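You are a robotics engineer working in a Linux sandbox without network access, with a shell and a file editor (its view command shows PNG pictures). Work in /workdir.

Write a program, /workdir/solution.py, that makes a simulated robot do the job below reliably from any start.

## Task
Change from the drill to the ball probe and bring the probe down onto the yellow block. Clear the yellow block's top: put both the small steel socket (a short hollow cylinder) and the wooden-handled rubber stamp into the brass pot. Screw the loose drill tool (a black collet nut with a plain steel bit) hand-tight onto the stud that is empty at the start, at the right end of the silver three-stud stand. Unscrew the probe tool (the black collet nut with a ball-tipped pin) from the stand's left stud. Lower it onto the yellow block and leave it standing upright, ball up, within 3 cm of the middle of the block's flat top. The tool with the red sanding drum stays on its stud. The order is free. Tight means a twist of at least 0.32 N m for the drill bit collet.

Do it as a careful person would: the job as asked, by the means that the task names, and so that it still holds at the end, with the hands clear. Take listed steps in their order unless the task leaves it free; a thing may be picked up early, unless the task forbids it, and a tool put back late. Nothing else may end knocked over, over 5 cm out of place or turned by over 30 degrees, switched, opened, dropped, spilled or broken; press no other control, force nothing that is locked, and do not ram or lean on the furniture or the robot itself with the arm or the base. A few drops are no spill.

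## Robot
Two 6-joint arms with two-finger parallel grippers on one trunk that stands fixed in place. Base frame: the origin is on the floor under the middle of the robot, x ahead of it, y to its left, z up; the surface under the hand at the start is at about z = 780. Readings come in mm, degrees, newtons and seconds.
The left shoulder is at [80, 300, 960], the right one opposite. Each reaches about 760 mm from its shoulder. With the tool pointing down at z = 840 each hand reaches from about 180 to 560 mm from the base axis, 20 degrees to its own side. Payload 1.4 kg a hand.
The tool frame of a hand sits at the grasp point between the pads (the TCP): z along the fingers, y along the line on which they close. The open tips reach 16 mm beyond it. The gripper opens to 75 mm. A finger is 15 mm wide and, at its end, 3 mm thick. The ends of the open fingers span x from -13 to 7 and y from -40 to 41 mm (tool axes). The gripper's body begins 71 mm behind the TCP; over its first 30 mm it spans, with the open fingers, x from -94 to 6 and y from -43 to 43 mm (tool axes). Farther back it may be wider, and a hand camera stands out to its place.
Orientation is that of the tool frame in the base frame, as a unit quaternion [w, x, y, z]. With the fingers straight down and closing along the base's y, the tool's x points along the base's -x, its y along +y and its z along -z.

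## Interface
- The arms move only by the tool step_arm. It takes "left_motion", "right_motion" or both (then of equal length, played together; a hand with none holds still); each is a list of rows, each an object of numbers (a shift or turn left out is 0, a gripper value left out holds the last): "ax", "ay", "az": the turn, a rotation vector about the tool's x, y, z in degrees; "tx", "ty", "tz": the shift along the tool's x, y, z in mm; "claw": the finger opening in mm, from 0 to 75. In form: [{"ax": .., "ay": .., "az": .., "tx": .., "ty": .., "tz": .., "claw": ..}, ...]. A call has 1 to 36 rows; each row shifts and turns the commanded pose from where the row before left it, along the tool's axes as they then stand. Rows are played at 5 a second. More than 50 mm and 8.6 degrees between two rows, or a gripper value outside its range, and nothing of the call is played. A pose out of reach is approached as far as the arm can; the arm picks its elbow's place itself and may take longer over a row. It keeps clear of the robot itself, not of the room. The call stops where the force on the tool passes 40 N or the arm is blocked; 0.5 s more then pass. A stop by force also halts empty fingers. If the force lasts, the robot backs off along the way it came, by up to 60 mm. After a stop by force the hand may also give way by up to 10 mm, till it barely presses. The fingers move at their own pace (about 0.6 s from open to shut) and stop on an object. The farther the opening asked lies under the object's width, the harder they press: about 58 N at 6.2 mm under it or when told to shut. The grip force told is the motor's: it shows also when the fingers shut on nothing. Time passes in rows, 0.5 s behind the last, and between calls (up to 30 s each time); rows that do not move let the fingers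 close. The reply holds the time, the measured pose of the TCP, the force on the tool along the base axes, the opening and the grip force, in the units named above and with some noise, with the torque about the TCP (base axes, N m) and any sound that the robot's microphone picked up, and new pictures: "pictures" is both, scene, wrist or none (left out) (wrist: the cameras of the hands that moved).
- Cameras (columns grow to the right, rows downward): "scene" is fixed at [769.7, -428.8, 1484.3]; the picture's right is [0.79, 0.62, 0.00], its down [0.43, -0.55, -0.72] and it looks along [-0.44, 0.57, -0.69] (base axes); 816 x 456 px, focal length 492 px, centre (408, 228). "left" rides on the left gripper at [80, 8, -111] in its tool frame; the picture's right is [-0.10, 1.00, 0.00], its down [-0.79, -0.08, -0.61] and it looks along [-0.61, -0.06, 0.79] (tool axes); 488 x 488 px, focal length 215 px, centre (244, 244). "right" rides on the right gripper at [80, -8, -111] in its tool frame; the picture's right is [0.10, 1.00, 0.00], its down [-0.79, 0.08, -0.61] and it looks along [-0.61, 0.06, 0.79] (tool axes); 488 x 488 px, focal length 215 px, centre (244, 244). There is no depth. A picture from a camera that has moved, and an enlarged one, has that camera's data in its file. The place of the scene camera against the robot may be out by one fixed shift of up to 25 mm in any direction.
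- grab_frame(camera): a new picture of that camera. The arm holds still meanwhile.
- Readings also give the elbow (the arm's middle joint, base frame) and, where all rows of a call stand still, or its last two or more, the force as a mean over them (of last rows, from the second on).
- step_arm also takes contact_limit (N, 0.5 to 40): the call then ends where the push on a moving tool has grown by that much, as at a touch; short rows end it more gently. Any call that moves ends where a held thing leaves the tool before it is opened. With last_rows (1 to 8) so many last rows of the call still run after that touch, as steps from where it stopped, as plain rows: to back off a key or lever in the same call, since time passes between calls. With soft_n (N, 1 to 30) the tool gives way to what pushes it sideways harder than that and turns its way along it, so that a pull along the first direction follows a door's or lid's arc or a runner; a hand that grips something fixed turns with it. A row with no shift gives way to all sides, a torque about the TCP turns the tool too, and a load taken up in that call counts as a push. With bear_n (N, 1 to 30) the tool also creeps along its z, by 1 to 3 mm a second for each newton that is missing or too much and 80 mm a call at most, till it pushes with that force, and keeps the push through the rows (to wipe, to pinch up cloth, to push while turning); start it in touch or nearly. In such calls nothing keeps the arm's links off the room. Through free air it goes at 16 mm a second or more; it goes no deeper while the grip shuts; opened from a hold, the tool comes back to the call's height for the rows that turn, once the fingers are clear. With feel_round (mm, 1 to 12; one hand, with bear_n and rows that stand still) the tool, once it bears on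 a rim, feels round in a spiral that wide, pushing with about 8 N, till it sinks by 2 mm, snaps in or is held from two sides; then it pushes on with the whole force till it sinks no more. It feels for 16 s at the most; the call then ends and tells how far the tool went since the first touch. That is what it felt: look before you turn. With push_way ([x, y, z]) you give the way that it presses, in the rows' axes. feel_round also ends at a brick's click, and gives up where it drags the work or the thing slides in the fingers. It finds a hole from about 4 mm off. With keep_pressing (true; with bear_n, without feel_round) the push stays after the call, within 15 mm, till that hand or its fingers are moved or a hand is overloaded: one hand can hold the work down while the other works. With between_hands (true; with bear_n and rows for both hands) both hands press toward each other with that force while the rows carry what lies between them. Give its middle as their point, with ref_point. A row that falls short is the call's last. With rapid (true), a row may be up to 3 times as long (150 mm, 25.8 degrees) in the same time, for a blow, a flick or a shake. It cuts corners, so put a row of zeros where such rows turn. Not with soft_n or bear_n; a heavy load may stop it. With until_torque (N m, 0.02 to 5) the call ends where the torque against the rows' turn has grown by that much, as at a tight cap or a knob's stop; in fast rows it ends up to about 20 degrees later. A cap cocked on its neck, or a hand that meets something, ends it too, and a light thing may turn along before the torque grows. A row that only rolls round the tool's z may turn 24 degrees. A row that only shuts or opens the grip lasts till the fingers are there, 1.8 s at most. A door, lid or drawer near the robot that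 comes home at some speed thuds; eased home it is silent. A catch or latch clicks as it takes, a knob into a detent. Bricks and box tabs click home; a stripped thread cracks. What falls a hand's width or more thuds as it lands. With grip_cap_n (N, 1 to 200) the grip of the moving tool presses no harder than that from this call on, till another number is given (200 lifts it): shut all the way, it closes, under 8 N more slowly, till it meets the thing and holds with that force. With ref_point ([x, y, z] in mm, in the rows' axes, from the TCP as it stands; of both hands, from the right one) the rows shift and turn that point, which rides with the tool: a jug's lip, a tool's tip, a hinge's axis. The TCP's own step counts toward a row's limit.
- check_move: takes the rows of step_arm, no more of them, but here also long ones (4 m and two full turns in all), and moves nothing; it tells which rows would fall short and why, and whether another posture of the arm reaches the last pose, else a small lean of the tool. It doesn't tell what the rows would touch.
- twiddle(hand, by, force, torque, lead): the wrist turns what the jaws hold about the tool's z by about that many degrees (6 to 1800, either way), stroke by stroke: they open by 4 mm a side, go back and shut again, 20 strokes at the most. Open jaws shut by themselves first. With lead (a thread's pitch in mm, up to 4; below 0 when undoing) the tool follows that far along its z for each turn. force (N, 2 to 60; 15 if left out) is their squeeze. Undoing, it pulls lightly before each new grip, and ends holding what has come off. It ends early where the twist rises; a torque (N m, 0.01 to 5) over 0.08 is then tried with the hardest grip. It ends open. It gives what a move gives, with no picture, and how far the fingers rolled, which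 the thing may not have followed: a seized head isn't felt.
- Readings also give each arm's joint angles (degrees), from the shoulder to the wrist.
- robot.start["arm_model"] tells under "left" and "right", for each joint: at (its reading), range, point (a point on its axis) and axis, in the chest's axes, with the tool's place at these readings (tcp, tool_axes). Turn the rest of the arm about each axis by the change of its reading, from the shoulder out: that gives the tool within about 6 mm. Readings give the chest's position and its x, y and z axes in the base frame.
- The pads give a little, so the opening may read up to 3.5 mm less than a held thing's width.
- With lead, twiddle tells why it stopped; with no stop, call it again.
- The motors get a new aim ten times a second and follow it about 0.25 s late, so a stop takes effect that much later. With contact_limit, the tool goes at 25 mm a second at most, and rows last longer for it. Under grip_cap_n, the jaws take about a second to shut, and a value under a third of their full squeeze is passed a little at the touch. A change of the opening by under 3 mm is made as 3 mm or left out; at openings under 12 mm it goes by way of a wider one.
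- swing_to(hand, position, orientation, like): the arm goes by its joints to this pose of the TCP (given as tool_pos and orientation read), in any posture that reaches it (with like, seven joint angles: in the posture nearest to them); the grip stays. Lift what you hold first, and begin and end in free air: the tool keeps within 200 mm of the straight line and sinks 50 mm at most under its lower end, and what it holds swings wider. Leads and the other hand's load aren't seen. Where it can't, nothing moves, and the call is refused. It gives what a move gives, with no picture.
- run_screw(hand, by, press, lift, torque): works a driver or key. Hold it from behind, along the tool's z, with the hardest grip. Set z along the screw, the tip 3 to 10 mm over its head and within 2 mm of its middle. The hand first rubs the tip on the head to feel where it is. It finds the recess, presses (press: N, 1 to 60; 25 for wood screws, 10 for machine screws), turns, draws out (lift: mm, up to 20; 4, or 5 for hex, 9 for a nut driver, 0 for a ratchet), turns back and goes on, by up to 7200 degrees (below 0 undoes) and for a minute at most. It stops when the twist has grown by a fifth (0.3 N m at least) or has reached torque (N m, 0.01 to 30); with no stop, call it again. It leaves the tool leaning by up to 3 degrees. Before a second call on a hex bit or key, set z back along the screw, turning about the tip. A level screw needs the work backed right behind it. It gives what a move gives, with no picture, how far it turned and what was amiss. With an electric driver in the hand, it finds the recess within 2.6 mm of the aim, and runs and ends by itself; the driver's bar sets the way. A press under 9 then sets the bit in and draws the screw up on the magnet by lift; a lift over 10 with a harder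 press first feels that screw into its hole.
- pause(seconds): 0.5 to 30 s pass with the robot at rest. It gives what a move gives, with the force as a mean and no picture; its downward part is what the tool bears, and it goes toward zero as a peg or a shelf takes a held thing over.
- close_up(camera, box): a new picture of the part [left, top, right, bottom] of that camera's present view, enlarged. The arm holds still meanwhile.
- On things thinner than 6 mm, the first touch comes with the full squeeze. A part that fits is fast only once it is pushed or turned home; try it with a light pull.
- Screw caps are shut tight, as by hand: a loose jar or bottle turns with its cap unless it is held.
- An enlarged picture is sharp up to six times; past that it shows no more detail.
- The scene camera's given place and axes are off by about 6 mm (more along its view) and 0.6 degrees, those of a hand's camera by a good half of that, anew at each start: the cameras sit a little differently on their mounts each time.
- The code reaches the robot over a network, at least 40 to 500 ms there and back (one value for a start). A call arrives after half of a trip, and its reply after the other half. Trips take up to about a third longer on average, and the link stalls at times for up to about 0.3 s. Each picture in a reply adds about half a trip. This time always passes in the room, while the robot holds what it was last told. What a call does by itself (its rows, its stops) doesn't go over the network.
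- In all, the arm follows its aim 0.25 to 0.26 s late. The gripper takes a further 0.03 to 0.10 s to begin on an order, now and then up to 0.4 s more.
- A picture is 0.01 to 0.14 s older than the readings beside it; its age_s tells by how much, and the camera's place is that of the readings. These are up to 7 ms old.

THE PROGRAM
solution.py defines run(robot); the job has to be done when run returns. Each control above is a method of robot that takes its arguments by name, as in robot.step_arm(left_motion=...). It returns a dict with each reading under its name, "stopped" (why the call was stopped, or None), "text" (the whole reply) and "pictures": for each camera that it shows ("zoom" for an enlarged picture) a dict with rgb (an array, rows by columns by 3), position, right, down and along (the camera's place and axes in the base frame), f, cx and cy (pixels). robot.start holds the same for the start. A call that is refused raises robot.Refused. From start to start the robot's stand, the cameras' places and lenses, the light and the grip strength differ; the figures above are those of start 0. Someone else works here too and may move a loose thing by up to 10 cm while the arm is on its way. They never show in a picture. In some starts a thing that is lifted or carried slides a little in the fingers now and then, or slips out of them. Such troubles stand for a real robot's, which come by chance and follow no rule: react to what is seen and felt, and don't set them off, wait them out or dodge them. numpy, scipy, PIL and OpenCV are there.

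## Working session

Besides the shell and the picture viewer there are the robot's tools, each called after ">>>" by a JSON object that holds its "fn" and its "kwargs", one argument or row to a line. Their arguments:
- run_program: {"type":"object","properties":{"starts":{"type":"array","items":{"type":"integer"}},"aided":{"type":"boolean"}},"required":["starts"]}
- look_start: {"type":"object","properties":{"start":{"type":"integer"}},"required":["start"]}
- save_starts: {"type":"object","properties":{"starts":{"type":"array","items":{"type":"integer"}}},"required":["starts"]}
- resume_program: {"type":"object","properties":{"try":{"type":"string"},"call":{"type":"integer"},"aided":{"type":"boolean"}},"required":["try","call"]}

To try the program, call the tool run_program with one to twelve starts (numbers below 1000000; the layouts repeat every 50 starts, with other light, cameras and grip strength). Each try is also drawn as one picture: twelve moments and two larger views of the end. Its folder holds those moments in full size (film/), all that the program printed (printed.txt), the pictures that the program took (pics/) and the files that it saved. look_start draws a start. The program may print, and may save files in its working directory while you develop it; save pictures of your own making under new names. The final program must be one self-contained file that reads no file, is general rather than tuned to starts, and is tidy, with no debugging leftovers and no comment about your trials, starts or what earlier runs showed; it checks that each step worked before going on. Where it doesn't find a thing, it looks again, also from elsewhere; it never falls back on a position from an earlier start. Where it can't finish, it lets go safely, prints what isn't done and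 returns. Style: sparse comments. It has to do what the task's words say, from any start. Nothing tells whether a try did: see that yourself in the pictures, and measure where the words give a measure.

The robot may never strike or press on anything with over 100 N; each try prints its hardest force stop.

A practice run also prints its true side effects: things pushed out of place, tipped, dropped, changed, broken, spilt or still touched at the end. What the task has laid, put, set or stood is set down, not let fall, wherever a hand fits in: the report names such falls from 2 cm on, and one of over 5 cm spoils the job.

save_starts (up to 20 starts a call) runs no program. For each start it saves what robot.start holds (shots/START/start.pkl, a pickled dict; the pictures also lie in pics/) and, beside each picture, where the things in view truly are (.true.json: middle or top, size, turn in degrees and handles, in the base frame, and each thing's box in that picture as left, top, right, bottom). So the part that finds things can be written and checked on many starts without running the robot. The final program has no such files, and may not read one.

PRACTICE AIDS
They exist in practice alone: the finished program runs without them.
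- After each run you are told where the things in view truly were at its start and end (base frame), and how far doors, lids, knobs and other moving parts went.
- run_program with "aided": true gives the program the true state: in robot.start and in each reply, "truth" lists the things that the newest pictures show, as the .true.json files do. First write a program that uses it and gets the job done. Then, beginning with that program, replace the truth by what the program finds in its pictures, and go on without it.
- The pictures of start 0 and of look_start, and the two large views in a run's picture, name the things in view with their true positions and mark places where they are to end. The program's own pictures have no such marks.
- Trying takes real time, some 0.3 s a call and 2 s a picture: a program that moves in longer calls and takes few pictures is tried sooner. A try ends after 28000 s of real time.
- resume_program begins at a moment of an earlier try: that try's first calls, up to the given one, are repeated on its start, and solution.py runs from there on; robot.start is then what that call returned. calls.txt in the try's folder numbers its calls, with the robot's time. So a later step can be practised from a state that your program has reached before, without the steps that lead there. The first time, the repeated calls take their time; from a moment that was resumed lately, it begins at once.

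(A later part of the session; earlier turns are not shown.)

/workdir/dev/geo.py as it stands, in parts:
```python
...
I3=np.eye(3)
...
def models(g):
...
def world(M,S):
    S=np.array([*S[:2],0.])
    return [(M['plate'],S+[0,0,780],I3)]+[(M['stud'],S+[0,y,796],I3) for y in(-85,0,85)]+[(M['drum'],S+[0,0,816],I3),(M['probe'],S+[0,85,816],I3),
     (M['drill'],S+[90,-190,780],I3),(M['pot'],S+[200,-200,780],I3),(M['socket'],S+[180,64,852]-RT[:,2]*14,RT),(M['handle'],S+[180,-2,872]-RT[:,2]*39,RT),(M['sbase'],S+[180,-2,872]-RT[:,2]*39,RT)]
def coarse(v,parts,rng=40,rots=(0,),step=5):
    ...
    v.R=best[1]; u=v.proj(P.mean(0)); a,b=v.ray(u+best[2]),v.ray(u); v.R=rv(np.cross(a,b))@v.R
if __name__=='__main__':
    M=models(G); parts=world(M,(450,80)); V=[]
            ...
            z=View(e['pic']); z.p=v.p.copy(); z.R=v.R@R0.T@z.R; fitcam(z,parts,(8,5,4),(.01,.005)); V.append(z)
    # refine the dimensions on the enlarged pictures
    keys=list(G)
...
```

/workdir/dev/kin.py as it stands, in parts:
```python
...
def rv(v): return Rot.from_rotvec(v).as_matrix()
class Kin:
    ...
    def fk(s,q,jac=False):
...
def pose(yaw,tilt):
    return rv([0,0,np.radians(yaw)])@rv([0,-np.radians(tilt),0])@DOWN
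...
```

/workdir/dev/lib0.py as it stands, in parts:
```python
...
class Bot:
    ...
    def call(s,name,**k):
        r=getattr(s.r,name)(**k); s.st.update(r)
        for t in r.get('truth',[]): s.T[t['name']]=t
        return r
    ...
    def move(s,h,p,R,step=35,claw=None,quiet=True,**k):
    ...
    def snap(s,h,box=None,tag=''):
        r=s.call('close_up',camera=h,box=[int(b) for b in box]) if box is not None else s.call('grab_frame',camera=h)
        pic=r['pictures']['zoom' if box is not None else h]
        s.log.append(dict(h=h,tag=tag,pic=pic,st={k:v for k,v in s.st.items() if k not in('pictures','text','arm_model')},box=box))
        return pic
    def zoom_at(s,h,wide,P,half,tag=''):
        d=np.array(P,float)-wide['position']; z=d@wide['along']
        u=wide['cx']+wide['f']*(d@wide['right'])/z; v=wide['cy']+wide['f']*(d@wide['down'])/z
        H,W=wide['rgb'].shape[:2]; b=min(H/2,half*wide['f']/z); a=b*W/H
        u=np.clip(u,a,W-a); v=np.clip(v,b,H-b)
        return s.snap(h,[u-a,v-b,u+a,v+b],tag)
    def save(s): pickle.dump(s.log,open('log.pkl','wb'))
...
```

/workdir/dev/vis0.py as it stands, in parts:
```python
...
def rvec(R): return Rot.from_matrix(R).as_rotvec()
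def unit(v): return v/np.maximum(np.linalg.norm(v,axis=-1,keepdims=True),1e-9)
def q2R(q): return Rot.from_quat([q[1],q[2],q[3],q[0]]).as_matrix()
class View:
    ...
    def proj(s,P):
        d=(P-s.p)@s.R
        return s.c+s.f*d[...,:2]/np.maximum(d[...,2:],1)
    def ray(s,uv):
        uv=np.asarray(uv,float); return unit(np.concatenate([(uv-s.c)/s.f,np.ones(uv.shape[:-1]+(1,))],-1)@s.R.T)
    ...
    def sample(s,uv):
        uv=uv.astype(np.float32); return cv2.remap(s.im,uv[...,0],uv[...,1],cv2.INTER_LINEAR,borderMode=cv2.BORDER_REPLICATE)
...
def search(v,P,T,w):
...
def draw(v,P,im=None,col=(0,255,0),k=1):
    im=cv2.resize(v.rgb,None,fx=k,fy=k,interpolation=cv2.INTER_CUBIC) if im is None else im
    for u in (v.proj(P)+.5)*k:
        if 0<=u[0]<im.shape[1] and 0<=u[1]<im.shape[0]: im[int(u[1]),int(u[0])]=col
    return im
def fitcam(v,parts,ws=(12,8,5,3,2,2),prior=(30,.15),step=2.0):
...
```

View /workdir/pics/v.png

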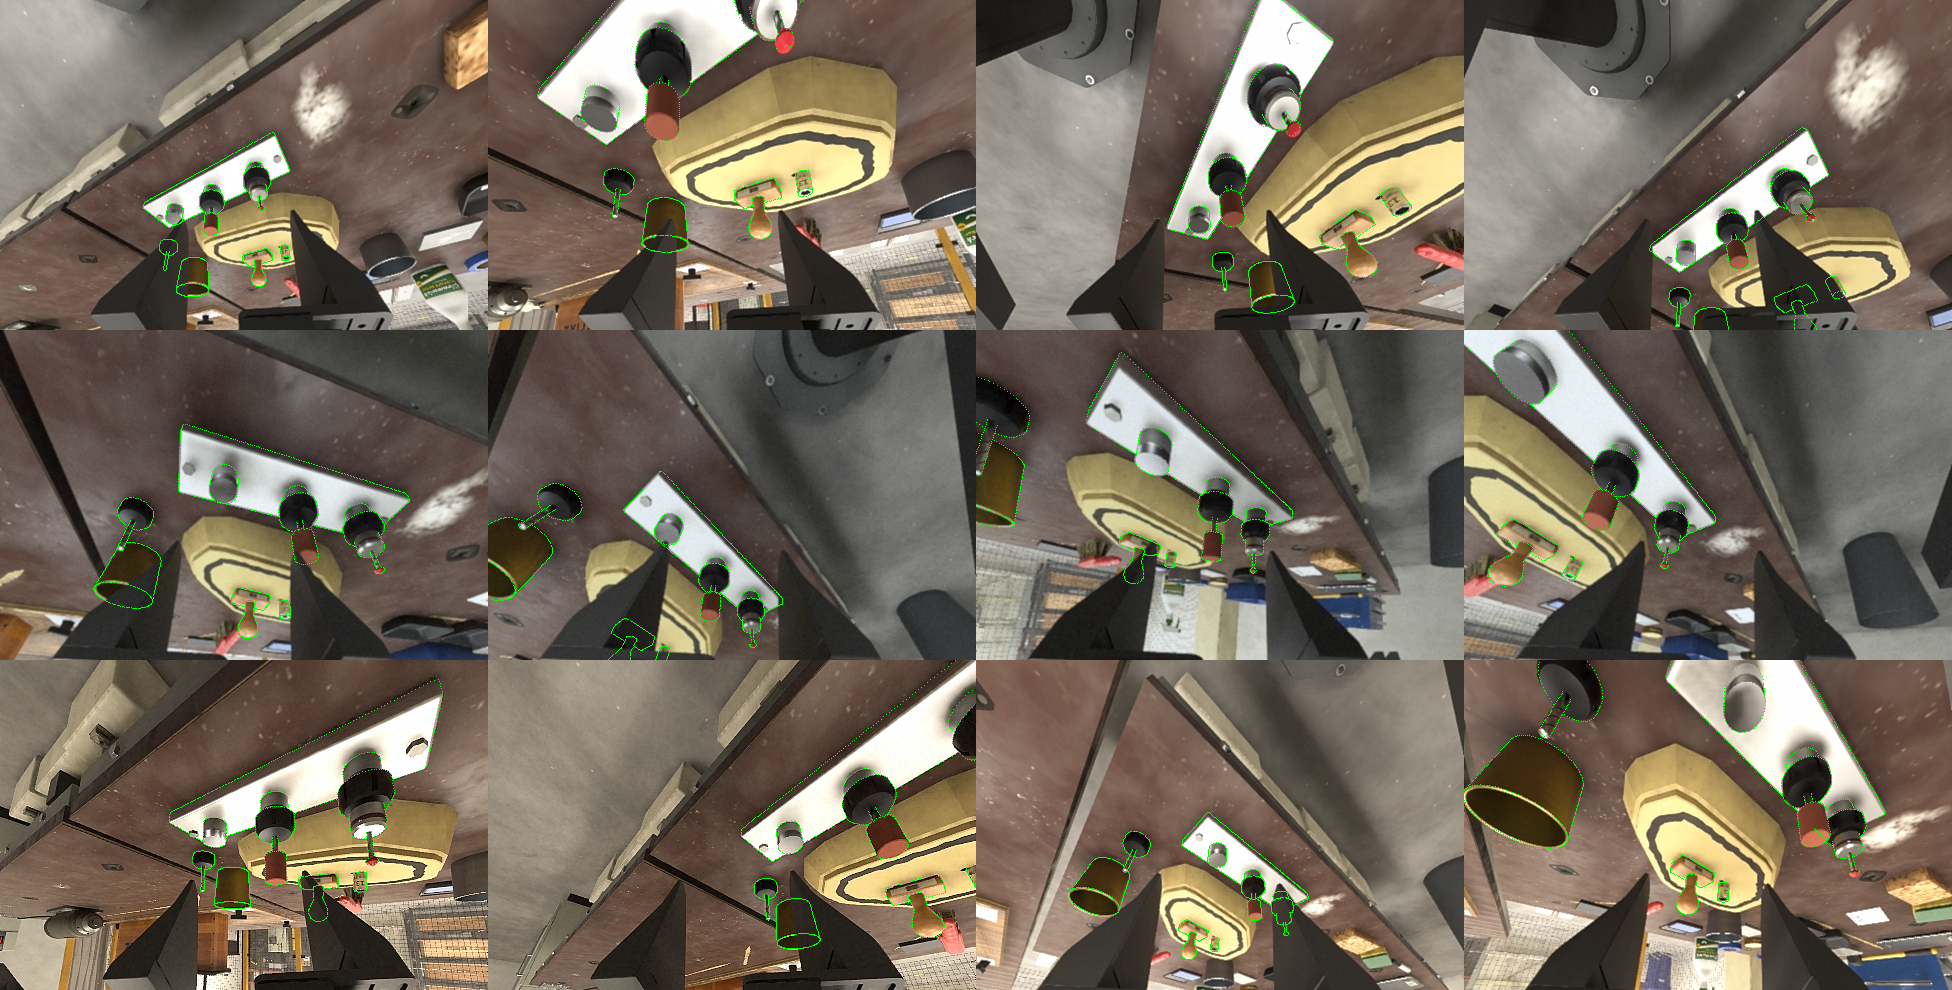

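```bash
cd /workdir; cat > solution.py <<'E'
import sys; sys.path.insert(0,'/workdir/dev')
from lib0 import *
def run(robot):
    b=Bot(robot); T=b.T
    S=np.array(T['right collet stud']['centre'])+[0,85,0]
    for h,sg in (('left',1),('right',-1)):
        p=np.array([190,330*sg,1000.])
        b.move(h,(250,330*sg,950),pose(0,0))
        for c in (75,56,38,19,0):
            b.call('step_arm',**{h+'_motion':[dict(claw=c),{},{},{}]})
            b.snap(h,[124,170,364,410],'claw')
        b.call('step_arm',**{h+'_motion':[dict(claw=40),{},{},{}]})
        if h=='left':
            for yaw in (-90,0,90):
                b.move(h,(380,300,940),pose(yaw,0))
                w=b.snap('scene'); b.zoom_at('scene',w,(380,300,1000),130,'hand')
        b.move(h,(300,400*sg,950),pose(0,0))
    b.save()
E
```

```text
(no output)
```

>>> {"fn": "run_program", "kwargs": {
  "starts": [1],
  "aided": true
}}

```text
start 1: the program ran to its end; ended at 43 s after 35 calls; force stops 0; side effects: none; picture: runs/006_start1/film.png
truly, at the start (base frame, mm): socket middle [680.0, 144.0, 852.0], turned -90.0 degrees; brass oil pot middle [700.0, -120.0, 820.0], turned -90.0 degrees; rubber stamp middle [680.0, 78.0, 872.0], turned -90.0 degrees; right collet stud middle [500.0, -5.0, 809.0], turned -90.0 degrees; left collet stud middle [500.0, 165.0, 809.0], turned -90.0 degrees; ball probe collet middle [500.0, 165.0, 853.0], turned -90.0 degrees; yellow block top top [680.0, 110.0, 835.0], turned 0.0 degrees; sanding block middle [480.0, 480.0, 795.0], turned -80.0 degrees; sanding drum collet middle [500.0, 80.0, 853.0], turned -90.0 degrees; drill bit collet middle [590.0, -110.0, 817.0], turned -90.0 degrees; small yellow block middle [678.0, 110.0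, 813.0], turned 0.0 degrees; sponge middle [480.0, 630.0, 796.0]; index card middle [610.0, 640.0, 781.0], turned -95.0 degrees
truly, at the end (base frame, mm): socket middle [680.0, 144.0, 852.0], turned -90.0 degrees; brass oil pot middle [700.0, -120.0, 820.0], turned -90.0 degrees; rubber stamp middle [680.0, 78.0, 872.0], turned -90.0 degrees; right collet stud middle [500.0, -5.0, 809.0], turned -90.0 degrees; left collet stud middle [500.0, 165.0, 809.0], turned -90.0 degrees; ball probe collet middle [500.0, 165.0, 853.0], turned -90.0 degrees; yellow block top top [680.0, 110.0, 835.0], turned 0.0 degrees; sanding block middle [480.0, 480.0, 795.0], turned -80.0 degrees; sponge middle [480.0, 630.0, 796.0]; sanding drum collet middle [500.0, 80.0, 853.0], turned -90.0 degrees; index card middle [610.0, 640.0, 781.0], turned -95.0 degrees; drill bit collet middle [590.0, -110.0, 817.0], turned -90.0 degrees
```

```bash
cd /workdir; python3 - <<'E'
import pickle, numpy as np
from PIL import Image
L=pickle.load(open('runs/006_start1/log.pkl','rb'))
g=lambda a:(255*(a/255.)**.6).astype(np.uint8)
M=Image.new('RGB',(1952,488+500))
for i,k in enumerate([0,2,4,11]): M.paste(Image.fromarray(g(L[k]['pic']['rgb'])),(i*488,0))
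for i,k in enumerate([6,8,10]): M.paste(Image.fromarray(g(L[k]['pic']['rgb'][:,100:716])),(i*650,490))
M.save('pics/v.jpg',quality=92)
for e in L:
    if e['tag']=='claw': print(e['h'],e['st'][e['h']+'_grip_width'],e['st'][e['h']+'_grasp_force'])
E
```

```text
left 75.1 0.1
left 56.1 0.1
left 38.1 0.0
left 19.0 0.1
left 0.0 45.6
right 75.1 0.0
right 56.1 0.0
right 38.1 0.1
right 19.0 0.0
right 0.0 45.0
```

View /workdir/pics/v.jpg

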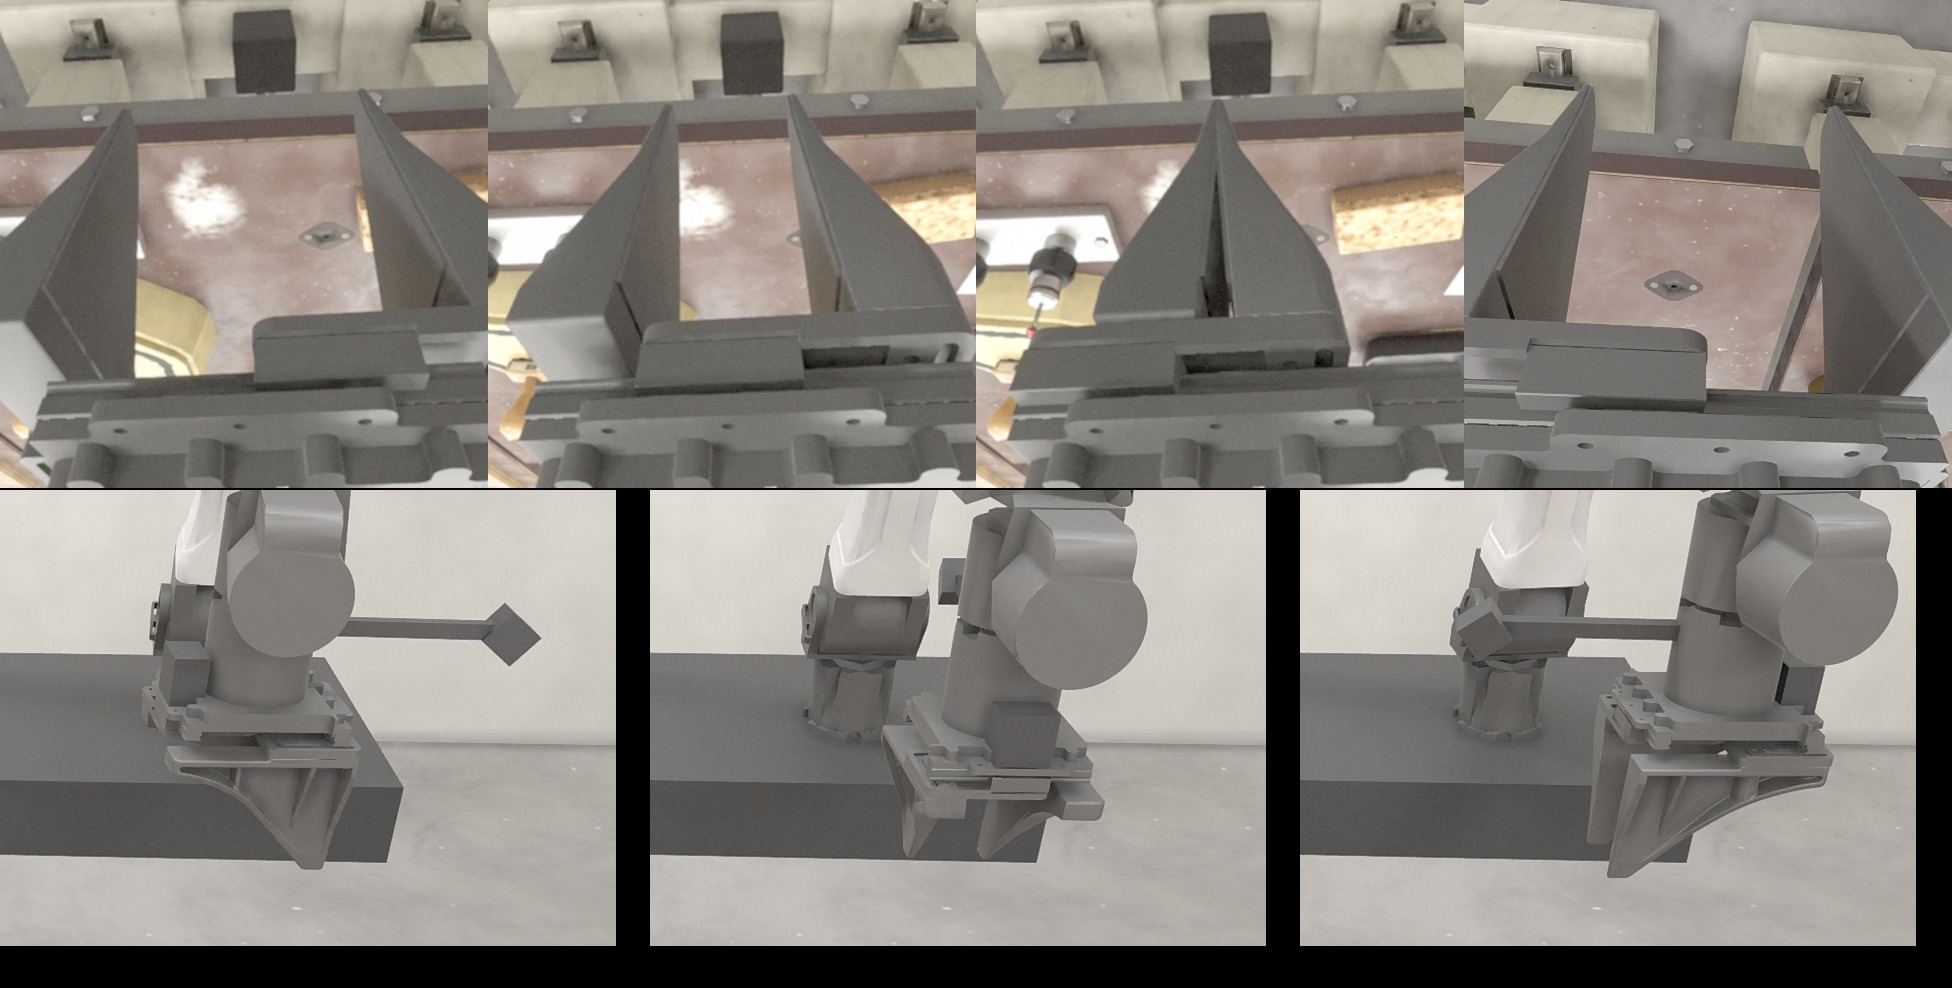

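```bash
cd /workdir/dev; cat > fing.py <<'E'
from vis0 import *
np.set_printoptions(precision=1,suppress=True,linewidth=200)
def toolview(pic,st,h):
    v=View(pic); tp=np.array(st[h+'_tool_pos']); tR=q2R(st[h+'_orientation'])
    v.p=(v.p-tp)@tR; v.R=tR.T@v.R; return v
L=[e for e in pickle.load(open('../runs/006_start1/log.pkl','rb')) if e['tag']=='claw']
V=[(toolview(e['pic'],e['st'],e['h']),e['st'][e['h']+'_grip_width'],e['h']) for e in L]
print(V[0][0].p,V[5][0].p)
# hand-picked outline of the -y finger in the left camera at openings 75 and 38
def tri(a,b):
    v,u=V[0][0],V[2][0]; A=np.c_[v.ray(a),-u.ray(b)]; t=np.linalg.lstsq(A,u.p+[0,-18.5,0]-v.p,rcond=None)[0]
    return v.p+t[0]*v.ray(a)+[0,37.5,0]
print('apex',tri((125,109),(179,104)),'corner',tri((43,283),(131,276)))
def rect(v):
    al=unit(np.array([-.61,0,.79])); R=np.array([[0,1,0],np.cross(al,[0,1,0]),al]).T
    x,y=np.meshgrid(np.arange(900)-450.,np.arange(520)-100.); d=np.stack([x/600,y/600,x*0+1],-1)@R.T
    return v.sample(v.proj(v.p+d*100)),R
ims=[rect(v)[0] for v,w,h in V[:5]]; R=rect(V[0][0])[1]
out=np.vstack([np.clip((i-3)*110,0,255).astype(np.uint8)[:420] for i in ims[0:3:2]])
for y in range(0,840,20):
    out[y,::4]=(0,255,0)
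for x in range(0,900,50): out[::4,x]=(0,255,255)
cv2.imwrite('../pics/v.png',out[...,::-1])
# per row: the shift per mm of opening that makes the finger's edge line up
for row in range(40,330,12):
    o=[]
    for sg in(-1,1):
        best=[]
        for k in np.arange(3.5,9,.02):
            xs=np.arange(900.)
            G=np.array([np.interp(xs-sg*k*(75.1-w)/2,xs,np.gradient(i[row-1:row+2].mean((0,2)))) for i,(v,w,h) in zip(ims[:4],V[:4])])
            best.append((np.minimum(G.max(0),0)+np.maximum(G.min(0),0),k))
        B=np.array([b for b,k in best]); ks=[k for b,k in best]
        half=slice(0,430) if sg<0 else slice(430,900)
        for s in(-1,1):
            C=np.zeros_like(B); C[:,half]=s*B[:,half]; i,j=np.unravel_index(C.argmax(),C.shape); z=600/ks[i]
            P=V[0][0].p+R@np.array([(j-450)/600*z,(row-100)/600*z,z]); P[1]-=sg*37.55
            o.append(f'{P} {C.max():.2f}')
    print(row,*o)
E
python3 fing.py
```

```text
[  79.8    8.1 -108.5] [  80.4   -8.2 -110.5]
apex [ 4.2 -2.7 17.9] corner [  6.7  -3.8 -53.4]
40 [ 5.6 -3.7 10.5] 0.05 [ 3.1 -0.  14.5] 0.03 [ 5.3 -0.3 11.1] 0.06 [6.3 3.  9.4] 0.06
52 [ 4.1 -5.3  7.7] 0.04 [ 7.1 -0.4  3.1] 0.03 [ 5.5 -0.3  5.6] 0.05 [5.1 3.9 6.1] 0.06
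64 [-6.4 -1.  18.3] 0.03 [ 5.7 -6.3  0.5] 0.04 [5.7 1.2 0.5] 0.02 [-5.6 -0.7 17. ] 0.05
76 [ 4.9 -6.3 -2.9] 0.02 [ 2.9 -3.  -0.1] 0.02 [ 4.2  0.3 -2. ] 0.05 [-7.5 -0.6 14.5] 0.10
88 [ 5.1 -7.3 -7.6] 0.09 [-10.4  -0.8  13.3] 0.07 [ 4.5  0.5 -6.7] 0.05 [-9.9 -0.6 12.7] 0.03
100 [  5.3  -8.2 -11.9] 0.09 [-10.9  -0.4   9.1] 0.11 [-12.8  -0.2  11.5] 0.07 [  5.9   7.2 -12.7] 0.09
112 [  5.2  -9.9 -15.7] 0.08 [-12.8  -0.4   6.7] 0.12 [-13.3  -0.5   7.3] 0.06 [  5.5   8.9 -16.1] 0.08
124 [  4.5 -11.8 -18.6] 0.08 [-16.6  -0.9   6.6] 0.11 [-15.2  -0.4   4.9] 0.06 [  5.1  10.7 -19.3] 0.06
136 [  5.3 -12.9 -23. ] 0.08 [-16.6  -0.5   2. ] 0.11 [  4.1   1.6 -21.7] 0.05 [  3.5  12.8 -21. ] 0.05
148 [  6.  -14.  -27.2] 0.04 [-20.3  -1.1   1.8] 0.14 [  4.6   1.8 -25.6] 0.04 [  3.2  14.3 -24.1] 0.04
160 [  8.9 -13.1 -33.4] 0.02 [-23.7  -1.9   1.1] 0.14 [  4.    2.  -28.2] 0.04 [  4.8   2.6 -29.1] 0.04
172 [  6.  -16.9 -33.4] 0.07 [-27.2  -2.6   0.4] 0.08 [-24.5   0.3  -2.3] 0.04 [  6.5  15.3 -33.9] 0.04
184 [  7.4 -16.4 -37.6] 0.14 [-29.6  -2.9  -1.5] 0.06 [-25.8   0.3  -5.1] 0.08 [  5.7  16.9 -35.9] 0.09
196 [  3.5 -20.6 -36.7] 0.05 [-26.1  -1.   -8.9] 0.11 [-28.1   0.3  -6.9] 0.08 [  5.1   3.  -38.1] 0.04
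208 [ -4.5 -26.2 -32.2] 0.01 [-30.5  -1.9  -8.7] 0.12 [-30.5   0.5  -8.7] 0.09 [  5.2   3.2 -41. ] 0.04
220 [  6.6  -2.8 -44.7] 0.02 [-30.6  -1.3 -12.4] 0.12 [-29.6   0.2 -13.3] 0.05 [  5.1   3.4 -43.5] 0.03
232 [  6.4  -2.7 -47.1] 0.02 [-33.4  -1.7 -13.7] 0.12 [-32.9   0.4 -14.1] 0.08 [  4.3   3.7 -45.3] 0.03
244 [  5.   -3.4 -48.2] 0.02 [-34.6  -1.5 -16.3] 0.10 [-33.5   0.7 -17.2] 0.10 [  5.    3.6 -48.2] 0.03
256 [  6.   -3.2 -51.3] 0.02 [-36.3  -1.5 -18.5] 0.09 [-37.4   0.9 -17.7] 0.12 [  4.9   3.9 -50.4] 0.04
268 [  5.3  -3.8 -52.9] 0.03 [-39.1  -2.  -19.8] 0.08 [-40.9   1.2 -18.5] 0.14 [  4.8   4.  -52.6] 0.04
280 [  5.8  -5.1 -55.4] 0.03 [-38.   -1.4 -24. ] 0.09 [-40.8   1.1 -22. ] 0.15 [  2.7   4.  -53.2] 0.05
292 [  5.7  -5.1 -57.4] 0.04 [-44.8  -2.9 -22.5] 0.09 [-44.2   1.4 -22.9] 0.14 [ -0.7   4.2 -52.9] 0.06
304 [  6.1  -5.1 -59.5] 0.04 [-45.3  -2.9 -25.5] 0.12 [-45.3   1.3 -25.5] 0.14 [ -3.7   4.1 -53. ] 0.07
316 [  5.2  -5.3 -60.8] 0.07 [-44.6  -2.3 -29.1] 0.14 [-47.6   1.6 -27.2] 0.14 [ -6.6   4.  -53.3] 0.07
328 [  3.8  -5.5 -61.9] 0.05 [-46.8  -2.5 -30.8] 0.12 [-48.    1.6 -30.1] 0.12 [-10.2   4.1 -53.3] 0.06
```

View /workdir/pics/v.png

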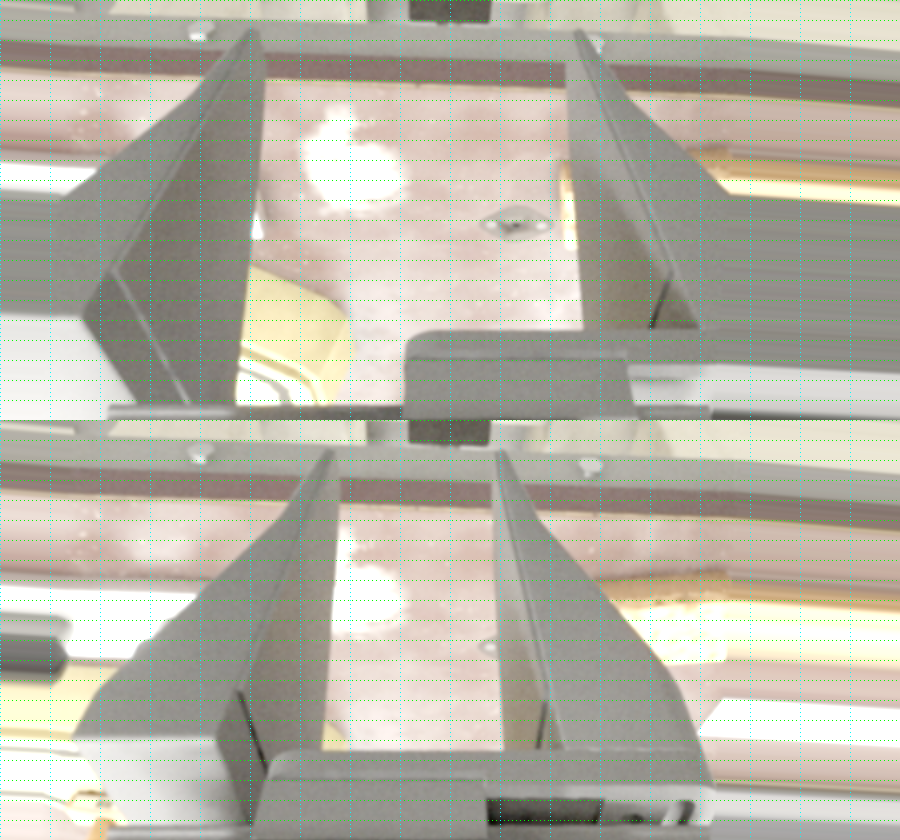

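```bash
cd /workdir/dev; cat > fing2.py <<'E'
from geo import *
from kin import Kin
np.set_printoptions(precision=2,suppress=True,linewidth=200)
def toolview(pic,st,h):
    v=View(pic); tp=np.array(st[h+'_tool_pos']); tR=q2R(st[h+'_orientation'])
    v.p=(v.p-tp)@tR; v.R=tR.T@v.R; return v
LINE=np.array([(5.3,21,-48),(5.3,16.5,-35),(5.3,7,-9),(5.3,2.6,16),(5.3,1.5,17.6),(4,.3,17.8),(-6,0,17.8),(-13,0,7.5),(-26,.7,-5),(-47,2,-29)],float)
class Wire:
    def __init__(s,L,w): s.L=L; s.w=w
    def inside(s,P): return np.zeros(P.shape[:-1],bool)
    def edges(s,eye,step):
        P=[];T=[]
        for sg in(-1,1):
            L=(s.L+[0,s.w/2,0])*[1,sg,1]
            for A,B in zip(L,L[1:]):
                n=max(2,int(np.linalg.norm(B-A)/step)); P.append(A+((np.arange(n)+.5)/n)[:,None]*(B-A)); T.append(np.tile(unit(B-A),(n,1)))
        return np.vstack(P),np.vstack(T)
def mount(v,w,L):
    parts=[(Wire(L,w),np.zeros(3),I3)]; p0=v.p.copy(); R0=v.R
    k=v.f/215
    q=fitcam(v,parts,[int(x*k) for x in(10,8,6,4,3,2,2)],(5,.0001),1); return q,v.p-p0
if __name__=='__main__':
    V=[]
    for s in range(40):
        d=pickle.load(open(f'../shots/{s}/start.pkl','rb'))
        for h in('left','right'): V.append((toolview(d['pictures'][h],d,h),75.))
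    n=len(V)
    V+=[(toolview(e['pic'],e['st'],e['h']),e['st'][e['h']+'_grip_width']) for e in pickle.load(open('../runs/006_start1/log.pkl','rb')) if e['tag']=='claw' and e['st'][e['h']+'_grip_width']>30]
    P0=np.array([v.p for v,w in V]); L=LINE.copy()
    for it in range(4):
        Q=np.array([mount(v,w,L)[0] for v,w in V]); D=np.array([v.p for v,w in V])-P0
        good=Q[:n]>.6; m=D[:n][good].mean(0); print('good',good.sum(),'q',np.median(Q),'mean',m,'sd',D[:n][good].std(0))
        L-=m*[1,0,1]
        for v,w in V: v.p-=m*[1,0,1]
        A=np.zeros((L.size,)*2);B=np.zeros(L.size)
        for (v,w),q in zip(V,Q):
            if q<.5: continue
            P,T=Wire(L,w).edges(0,1); uv,nn,off,wt=search(v,P,T,3); W=wt/(1+off**2)**2; J=[]
            for k in range(L.size):
                L2=L.copy(); L2.flat[k]+=1e-6; P2=Wire(L2,w).edges(0,1)[0]; J.append(((v.proj(P2)-uv)*nn).sum(1)/1e-6 if len(P2)==len(P) else 0*off)
            J=np.array(J).T; A+=J.T@(J*W[:,None]); B+=J.T@(W*off)
        L+=np.linalg.solve(A+60*np.eye(L.size),B).reshape(-1,3)
    print(np.round(L,1).tolist()); print(D[n:],D[2:4]); print(np.sort(Q)[:10]); np.save('line.npy',L)
    ims=[draw(v,Wire(L,w).edges(0,1)[0],k=1) for v,w in V[n:n+2]]+[draw(v,Wire(L,w).edges(0,1)[0],k=2)[330:818,244:732] for v,w in [V[i] for i in np.argsort(Q[:n])[:2]]]
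    cv2.imwrite('../pics/v.png',(255*(np.hstack(ims)[...,::-1]/255)**.6).astype(np.uint8))
E
python3 fing2.py
cat > err2.py <<'E'
from fing2 import *
from scipy.optimize import least_squares
L0=np.load('line.npy'); parts=world(models(G),(450,80))
for r,s in [('005_start9',9),('005_start4',4)]:
    L=pickle.load(open(f'../runs/{r}/log.pkl','rb')); d=pickle.load(open(f'../shots/{s}/start.pkl','rb'))
    for h in('left','right'):
        K=Kin(d['arm_model'][h]); D=[];Mo=[]
        for e in L[9:]:
            if e['h']!=h: continue
            tv=toolview(e['pic'],e['st'],h); q,m=mount(tv,75,L0); Mo.append(m)
            v=View(e['pic']); coarse(v,parts[:6],35,(-6,-3,0,3,6)); fitcam(v,parts,(8,6,5,4,3,2,2,2),(30,.2),3)
            D.append((np.delete(e['st'][h+'_joint angles'],2),np.array(e['st'][h+'_tool_pos']),q2R(e['st'][h+'_orientation']),v,tv,np.array(e['st'][h+'_contact_force'])))
        print(s,h,'mount',np.median(Mo,0),np.std(Mo,0)); cp=np.median([x[4].p for x in D],0)
        print(' fk-read',np.abs([K.fk(x[0])[0]-x[1] for x in D]).max(0))
        def res(x,full=False):
            o=[]
            for q,tp,tR,v,tv,F in D:
                J=K.fk(q,True)[2]; t=J@np.radians(x[:6]); R=rv(t[3:])@tR; p=tp+t[:3]+x[9:12]
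                Rc=R@rv(np.radians(x[6:9]))@tv.R; Rtrue=v.R@Rc.T@R
                o.append(np.r_[v.p-Rtrue@cp-p,3*np.degrees(rvec(v.R@Rc.T))])
            return np.array(o) if full else np.r_[np.ravel(o),x[:6]/3,x[6:9]/.35,x[9:12]/(3 if free else .01)]
        for free in(0,1):
            x=least_squares(res,np.zeros(12)).x; o=res(x,True); print(' x',x,'rms',np.sqrt((o**2).mean(0))/[1,1,1,3,3,3])
E
python3 err2.py
```

```text
good 76 q 0.825 mean [-0.66  0.21  0.22] sd [2.52 1.92 3.68]
good 79 q 0.8974820143884892 mean [-0.18  0.24  0.11] sd [2.62 1.97 3.93]
good 80 q 0.9547101449275363 mean [-0.04  0.3  -0.06] sd [2.61 2.04 4.01]
good 80 q 0.9658273381294964 mean [-0.02  0.3   0.03] sd [2.6  2.04 4.  ]
[[7.0, 21.8, -48.0], [6.6, 16.9, -35.2], [5.9, 7.4, -10.3], [5.9, 2.7, 15.5], [5.5, 1.6, 16.9], [4.5, 0.4, 17.2], [-5.0, 0.2, 17.2], [-12.5, -0.1, 7.4], [-25.1, 0.6, -5.2], [-46.1, 2.0, -29.3]]
[[ 0.59  0.55  0.37]
 [ 0.48  0.18  0.37]
 [ 0.28  0.62  0.45]
 [-3.91 -0.37  6.08]
 [-3.76 -0.47  5.9 ]
 [-3.7  -0.48  5.63]] [[ 0.11  0.43  1.96]
 [-3.83 -0.41  6.85]]
[0.63 0.79 0.81 0.81 0.83 0.85 0.87 0.88 0.88 0.88]
9 left mount [ 0.02  3.01 -1.45] [1.37 1.71 3.52]
 fk-read [0.29 0.55 0.59]
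 x [ 0.99 -0.61 -0.87  1.44  2.21  0.05 -0.16 -0.48  0.07 -0.   -0.    0.  ] rms [1.91 1.32 1.57 0.27 0.16 0.11]
 x [ 0.42  0.07  0.37 -0.69  2.16 -0.63 -0.05 -0.26 -0.08 -4.8  -2.2   9.71] rms [1.45 0.86 1.22 0.23 0.16 0.12]
9 right mount [ 1.11  3.11 -2.74] [1.71 0.84 3.27]
 fk-read [0.45 0.56 0.59]
 x [ 1.22 -0.17  1.06 -2.61  0.97  1.49  0.09 -0.42 -0.58 -0.   -0.   -0.  ] rms [1.66 1.55 1.34 0.21 0.28 0.16]
 x [ 0.33  0.43 -0.03 -2.48  0.95  0.39 -0.13 -0.14 -0.32 -7.77  3.44 -0.52] rms [1.41 1.25 0.81 0.15 0.2  0.16]
4 left mount [ 0.48 -1.94 -4.78] [0.46 0.28 0.2 ]
 fk-read [0.35 0.47 0.57]
 x [-0.3  -1.19  1.29 -0.49 -0.79  5.19  0.09 -0.55  0.08 -0.    0.    0.  ] rms [1.02 0.87 2.01 0.17 0.17 0.17]
 x [-0.49  0.19  0.39 -1.32 -0.82  4.99  0.1  -0.24  0.07 -6.81  2.41  4.45] rms [0.79 0.75 1.16 0.11 0.16 0.17]
4 right mount [-3.46  0.66  7.61] [0.67 0.23 0.24]
 fk-read [0.47 0.54 0.6 ]
 x [ 0.11  0.06 -0.34  0.76  0.84  1.22  0.06  0.17 -0.4   0.    0.    0.  ] rms [1.83 2.28 1.07 0.3  0.34 0.25]
 x [-0.26 -0.37  1.07  0.23  0.82  0.79 -0.02 -0.17 -0.31  0.28  4.41  3.06] rms [1.44 2.08 1.08 0.3  0.35 0.26]
```

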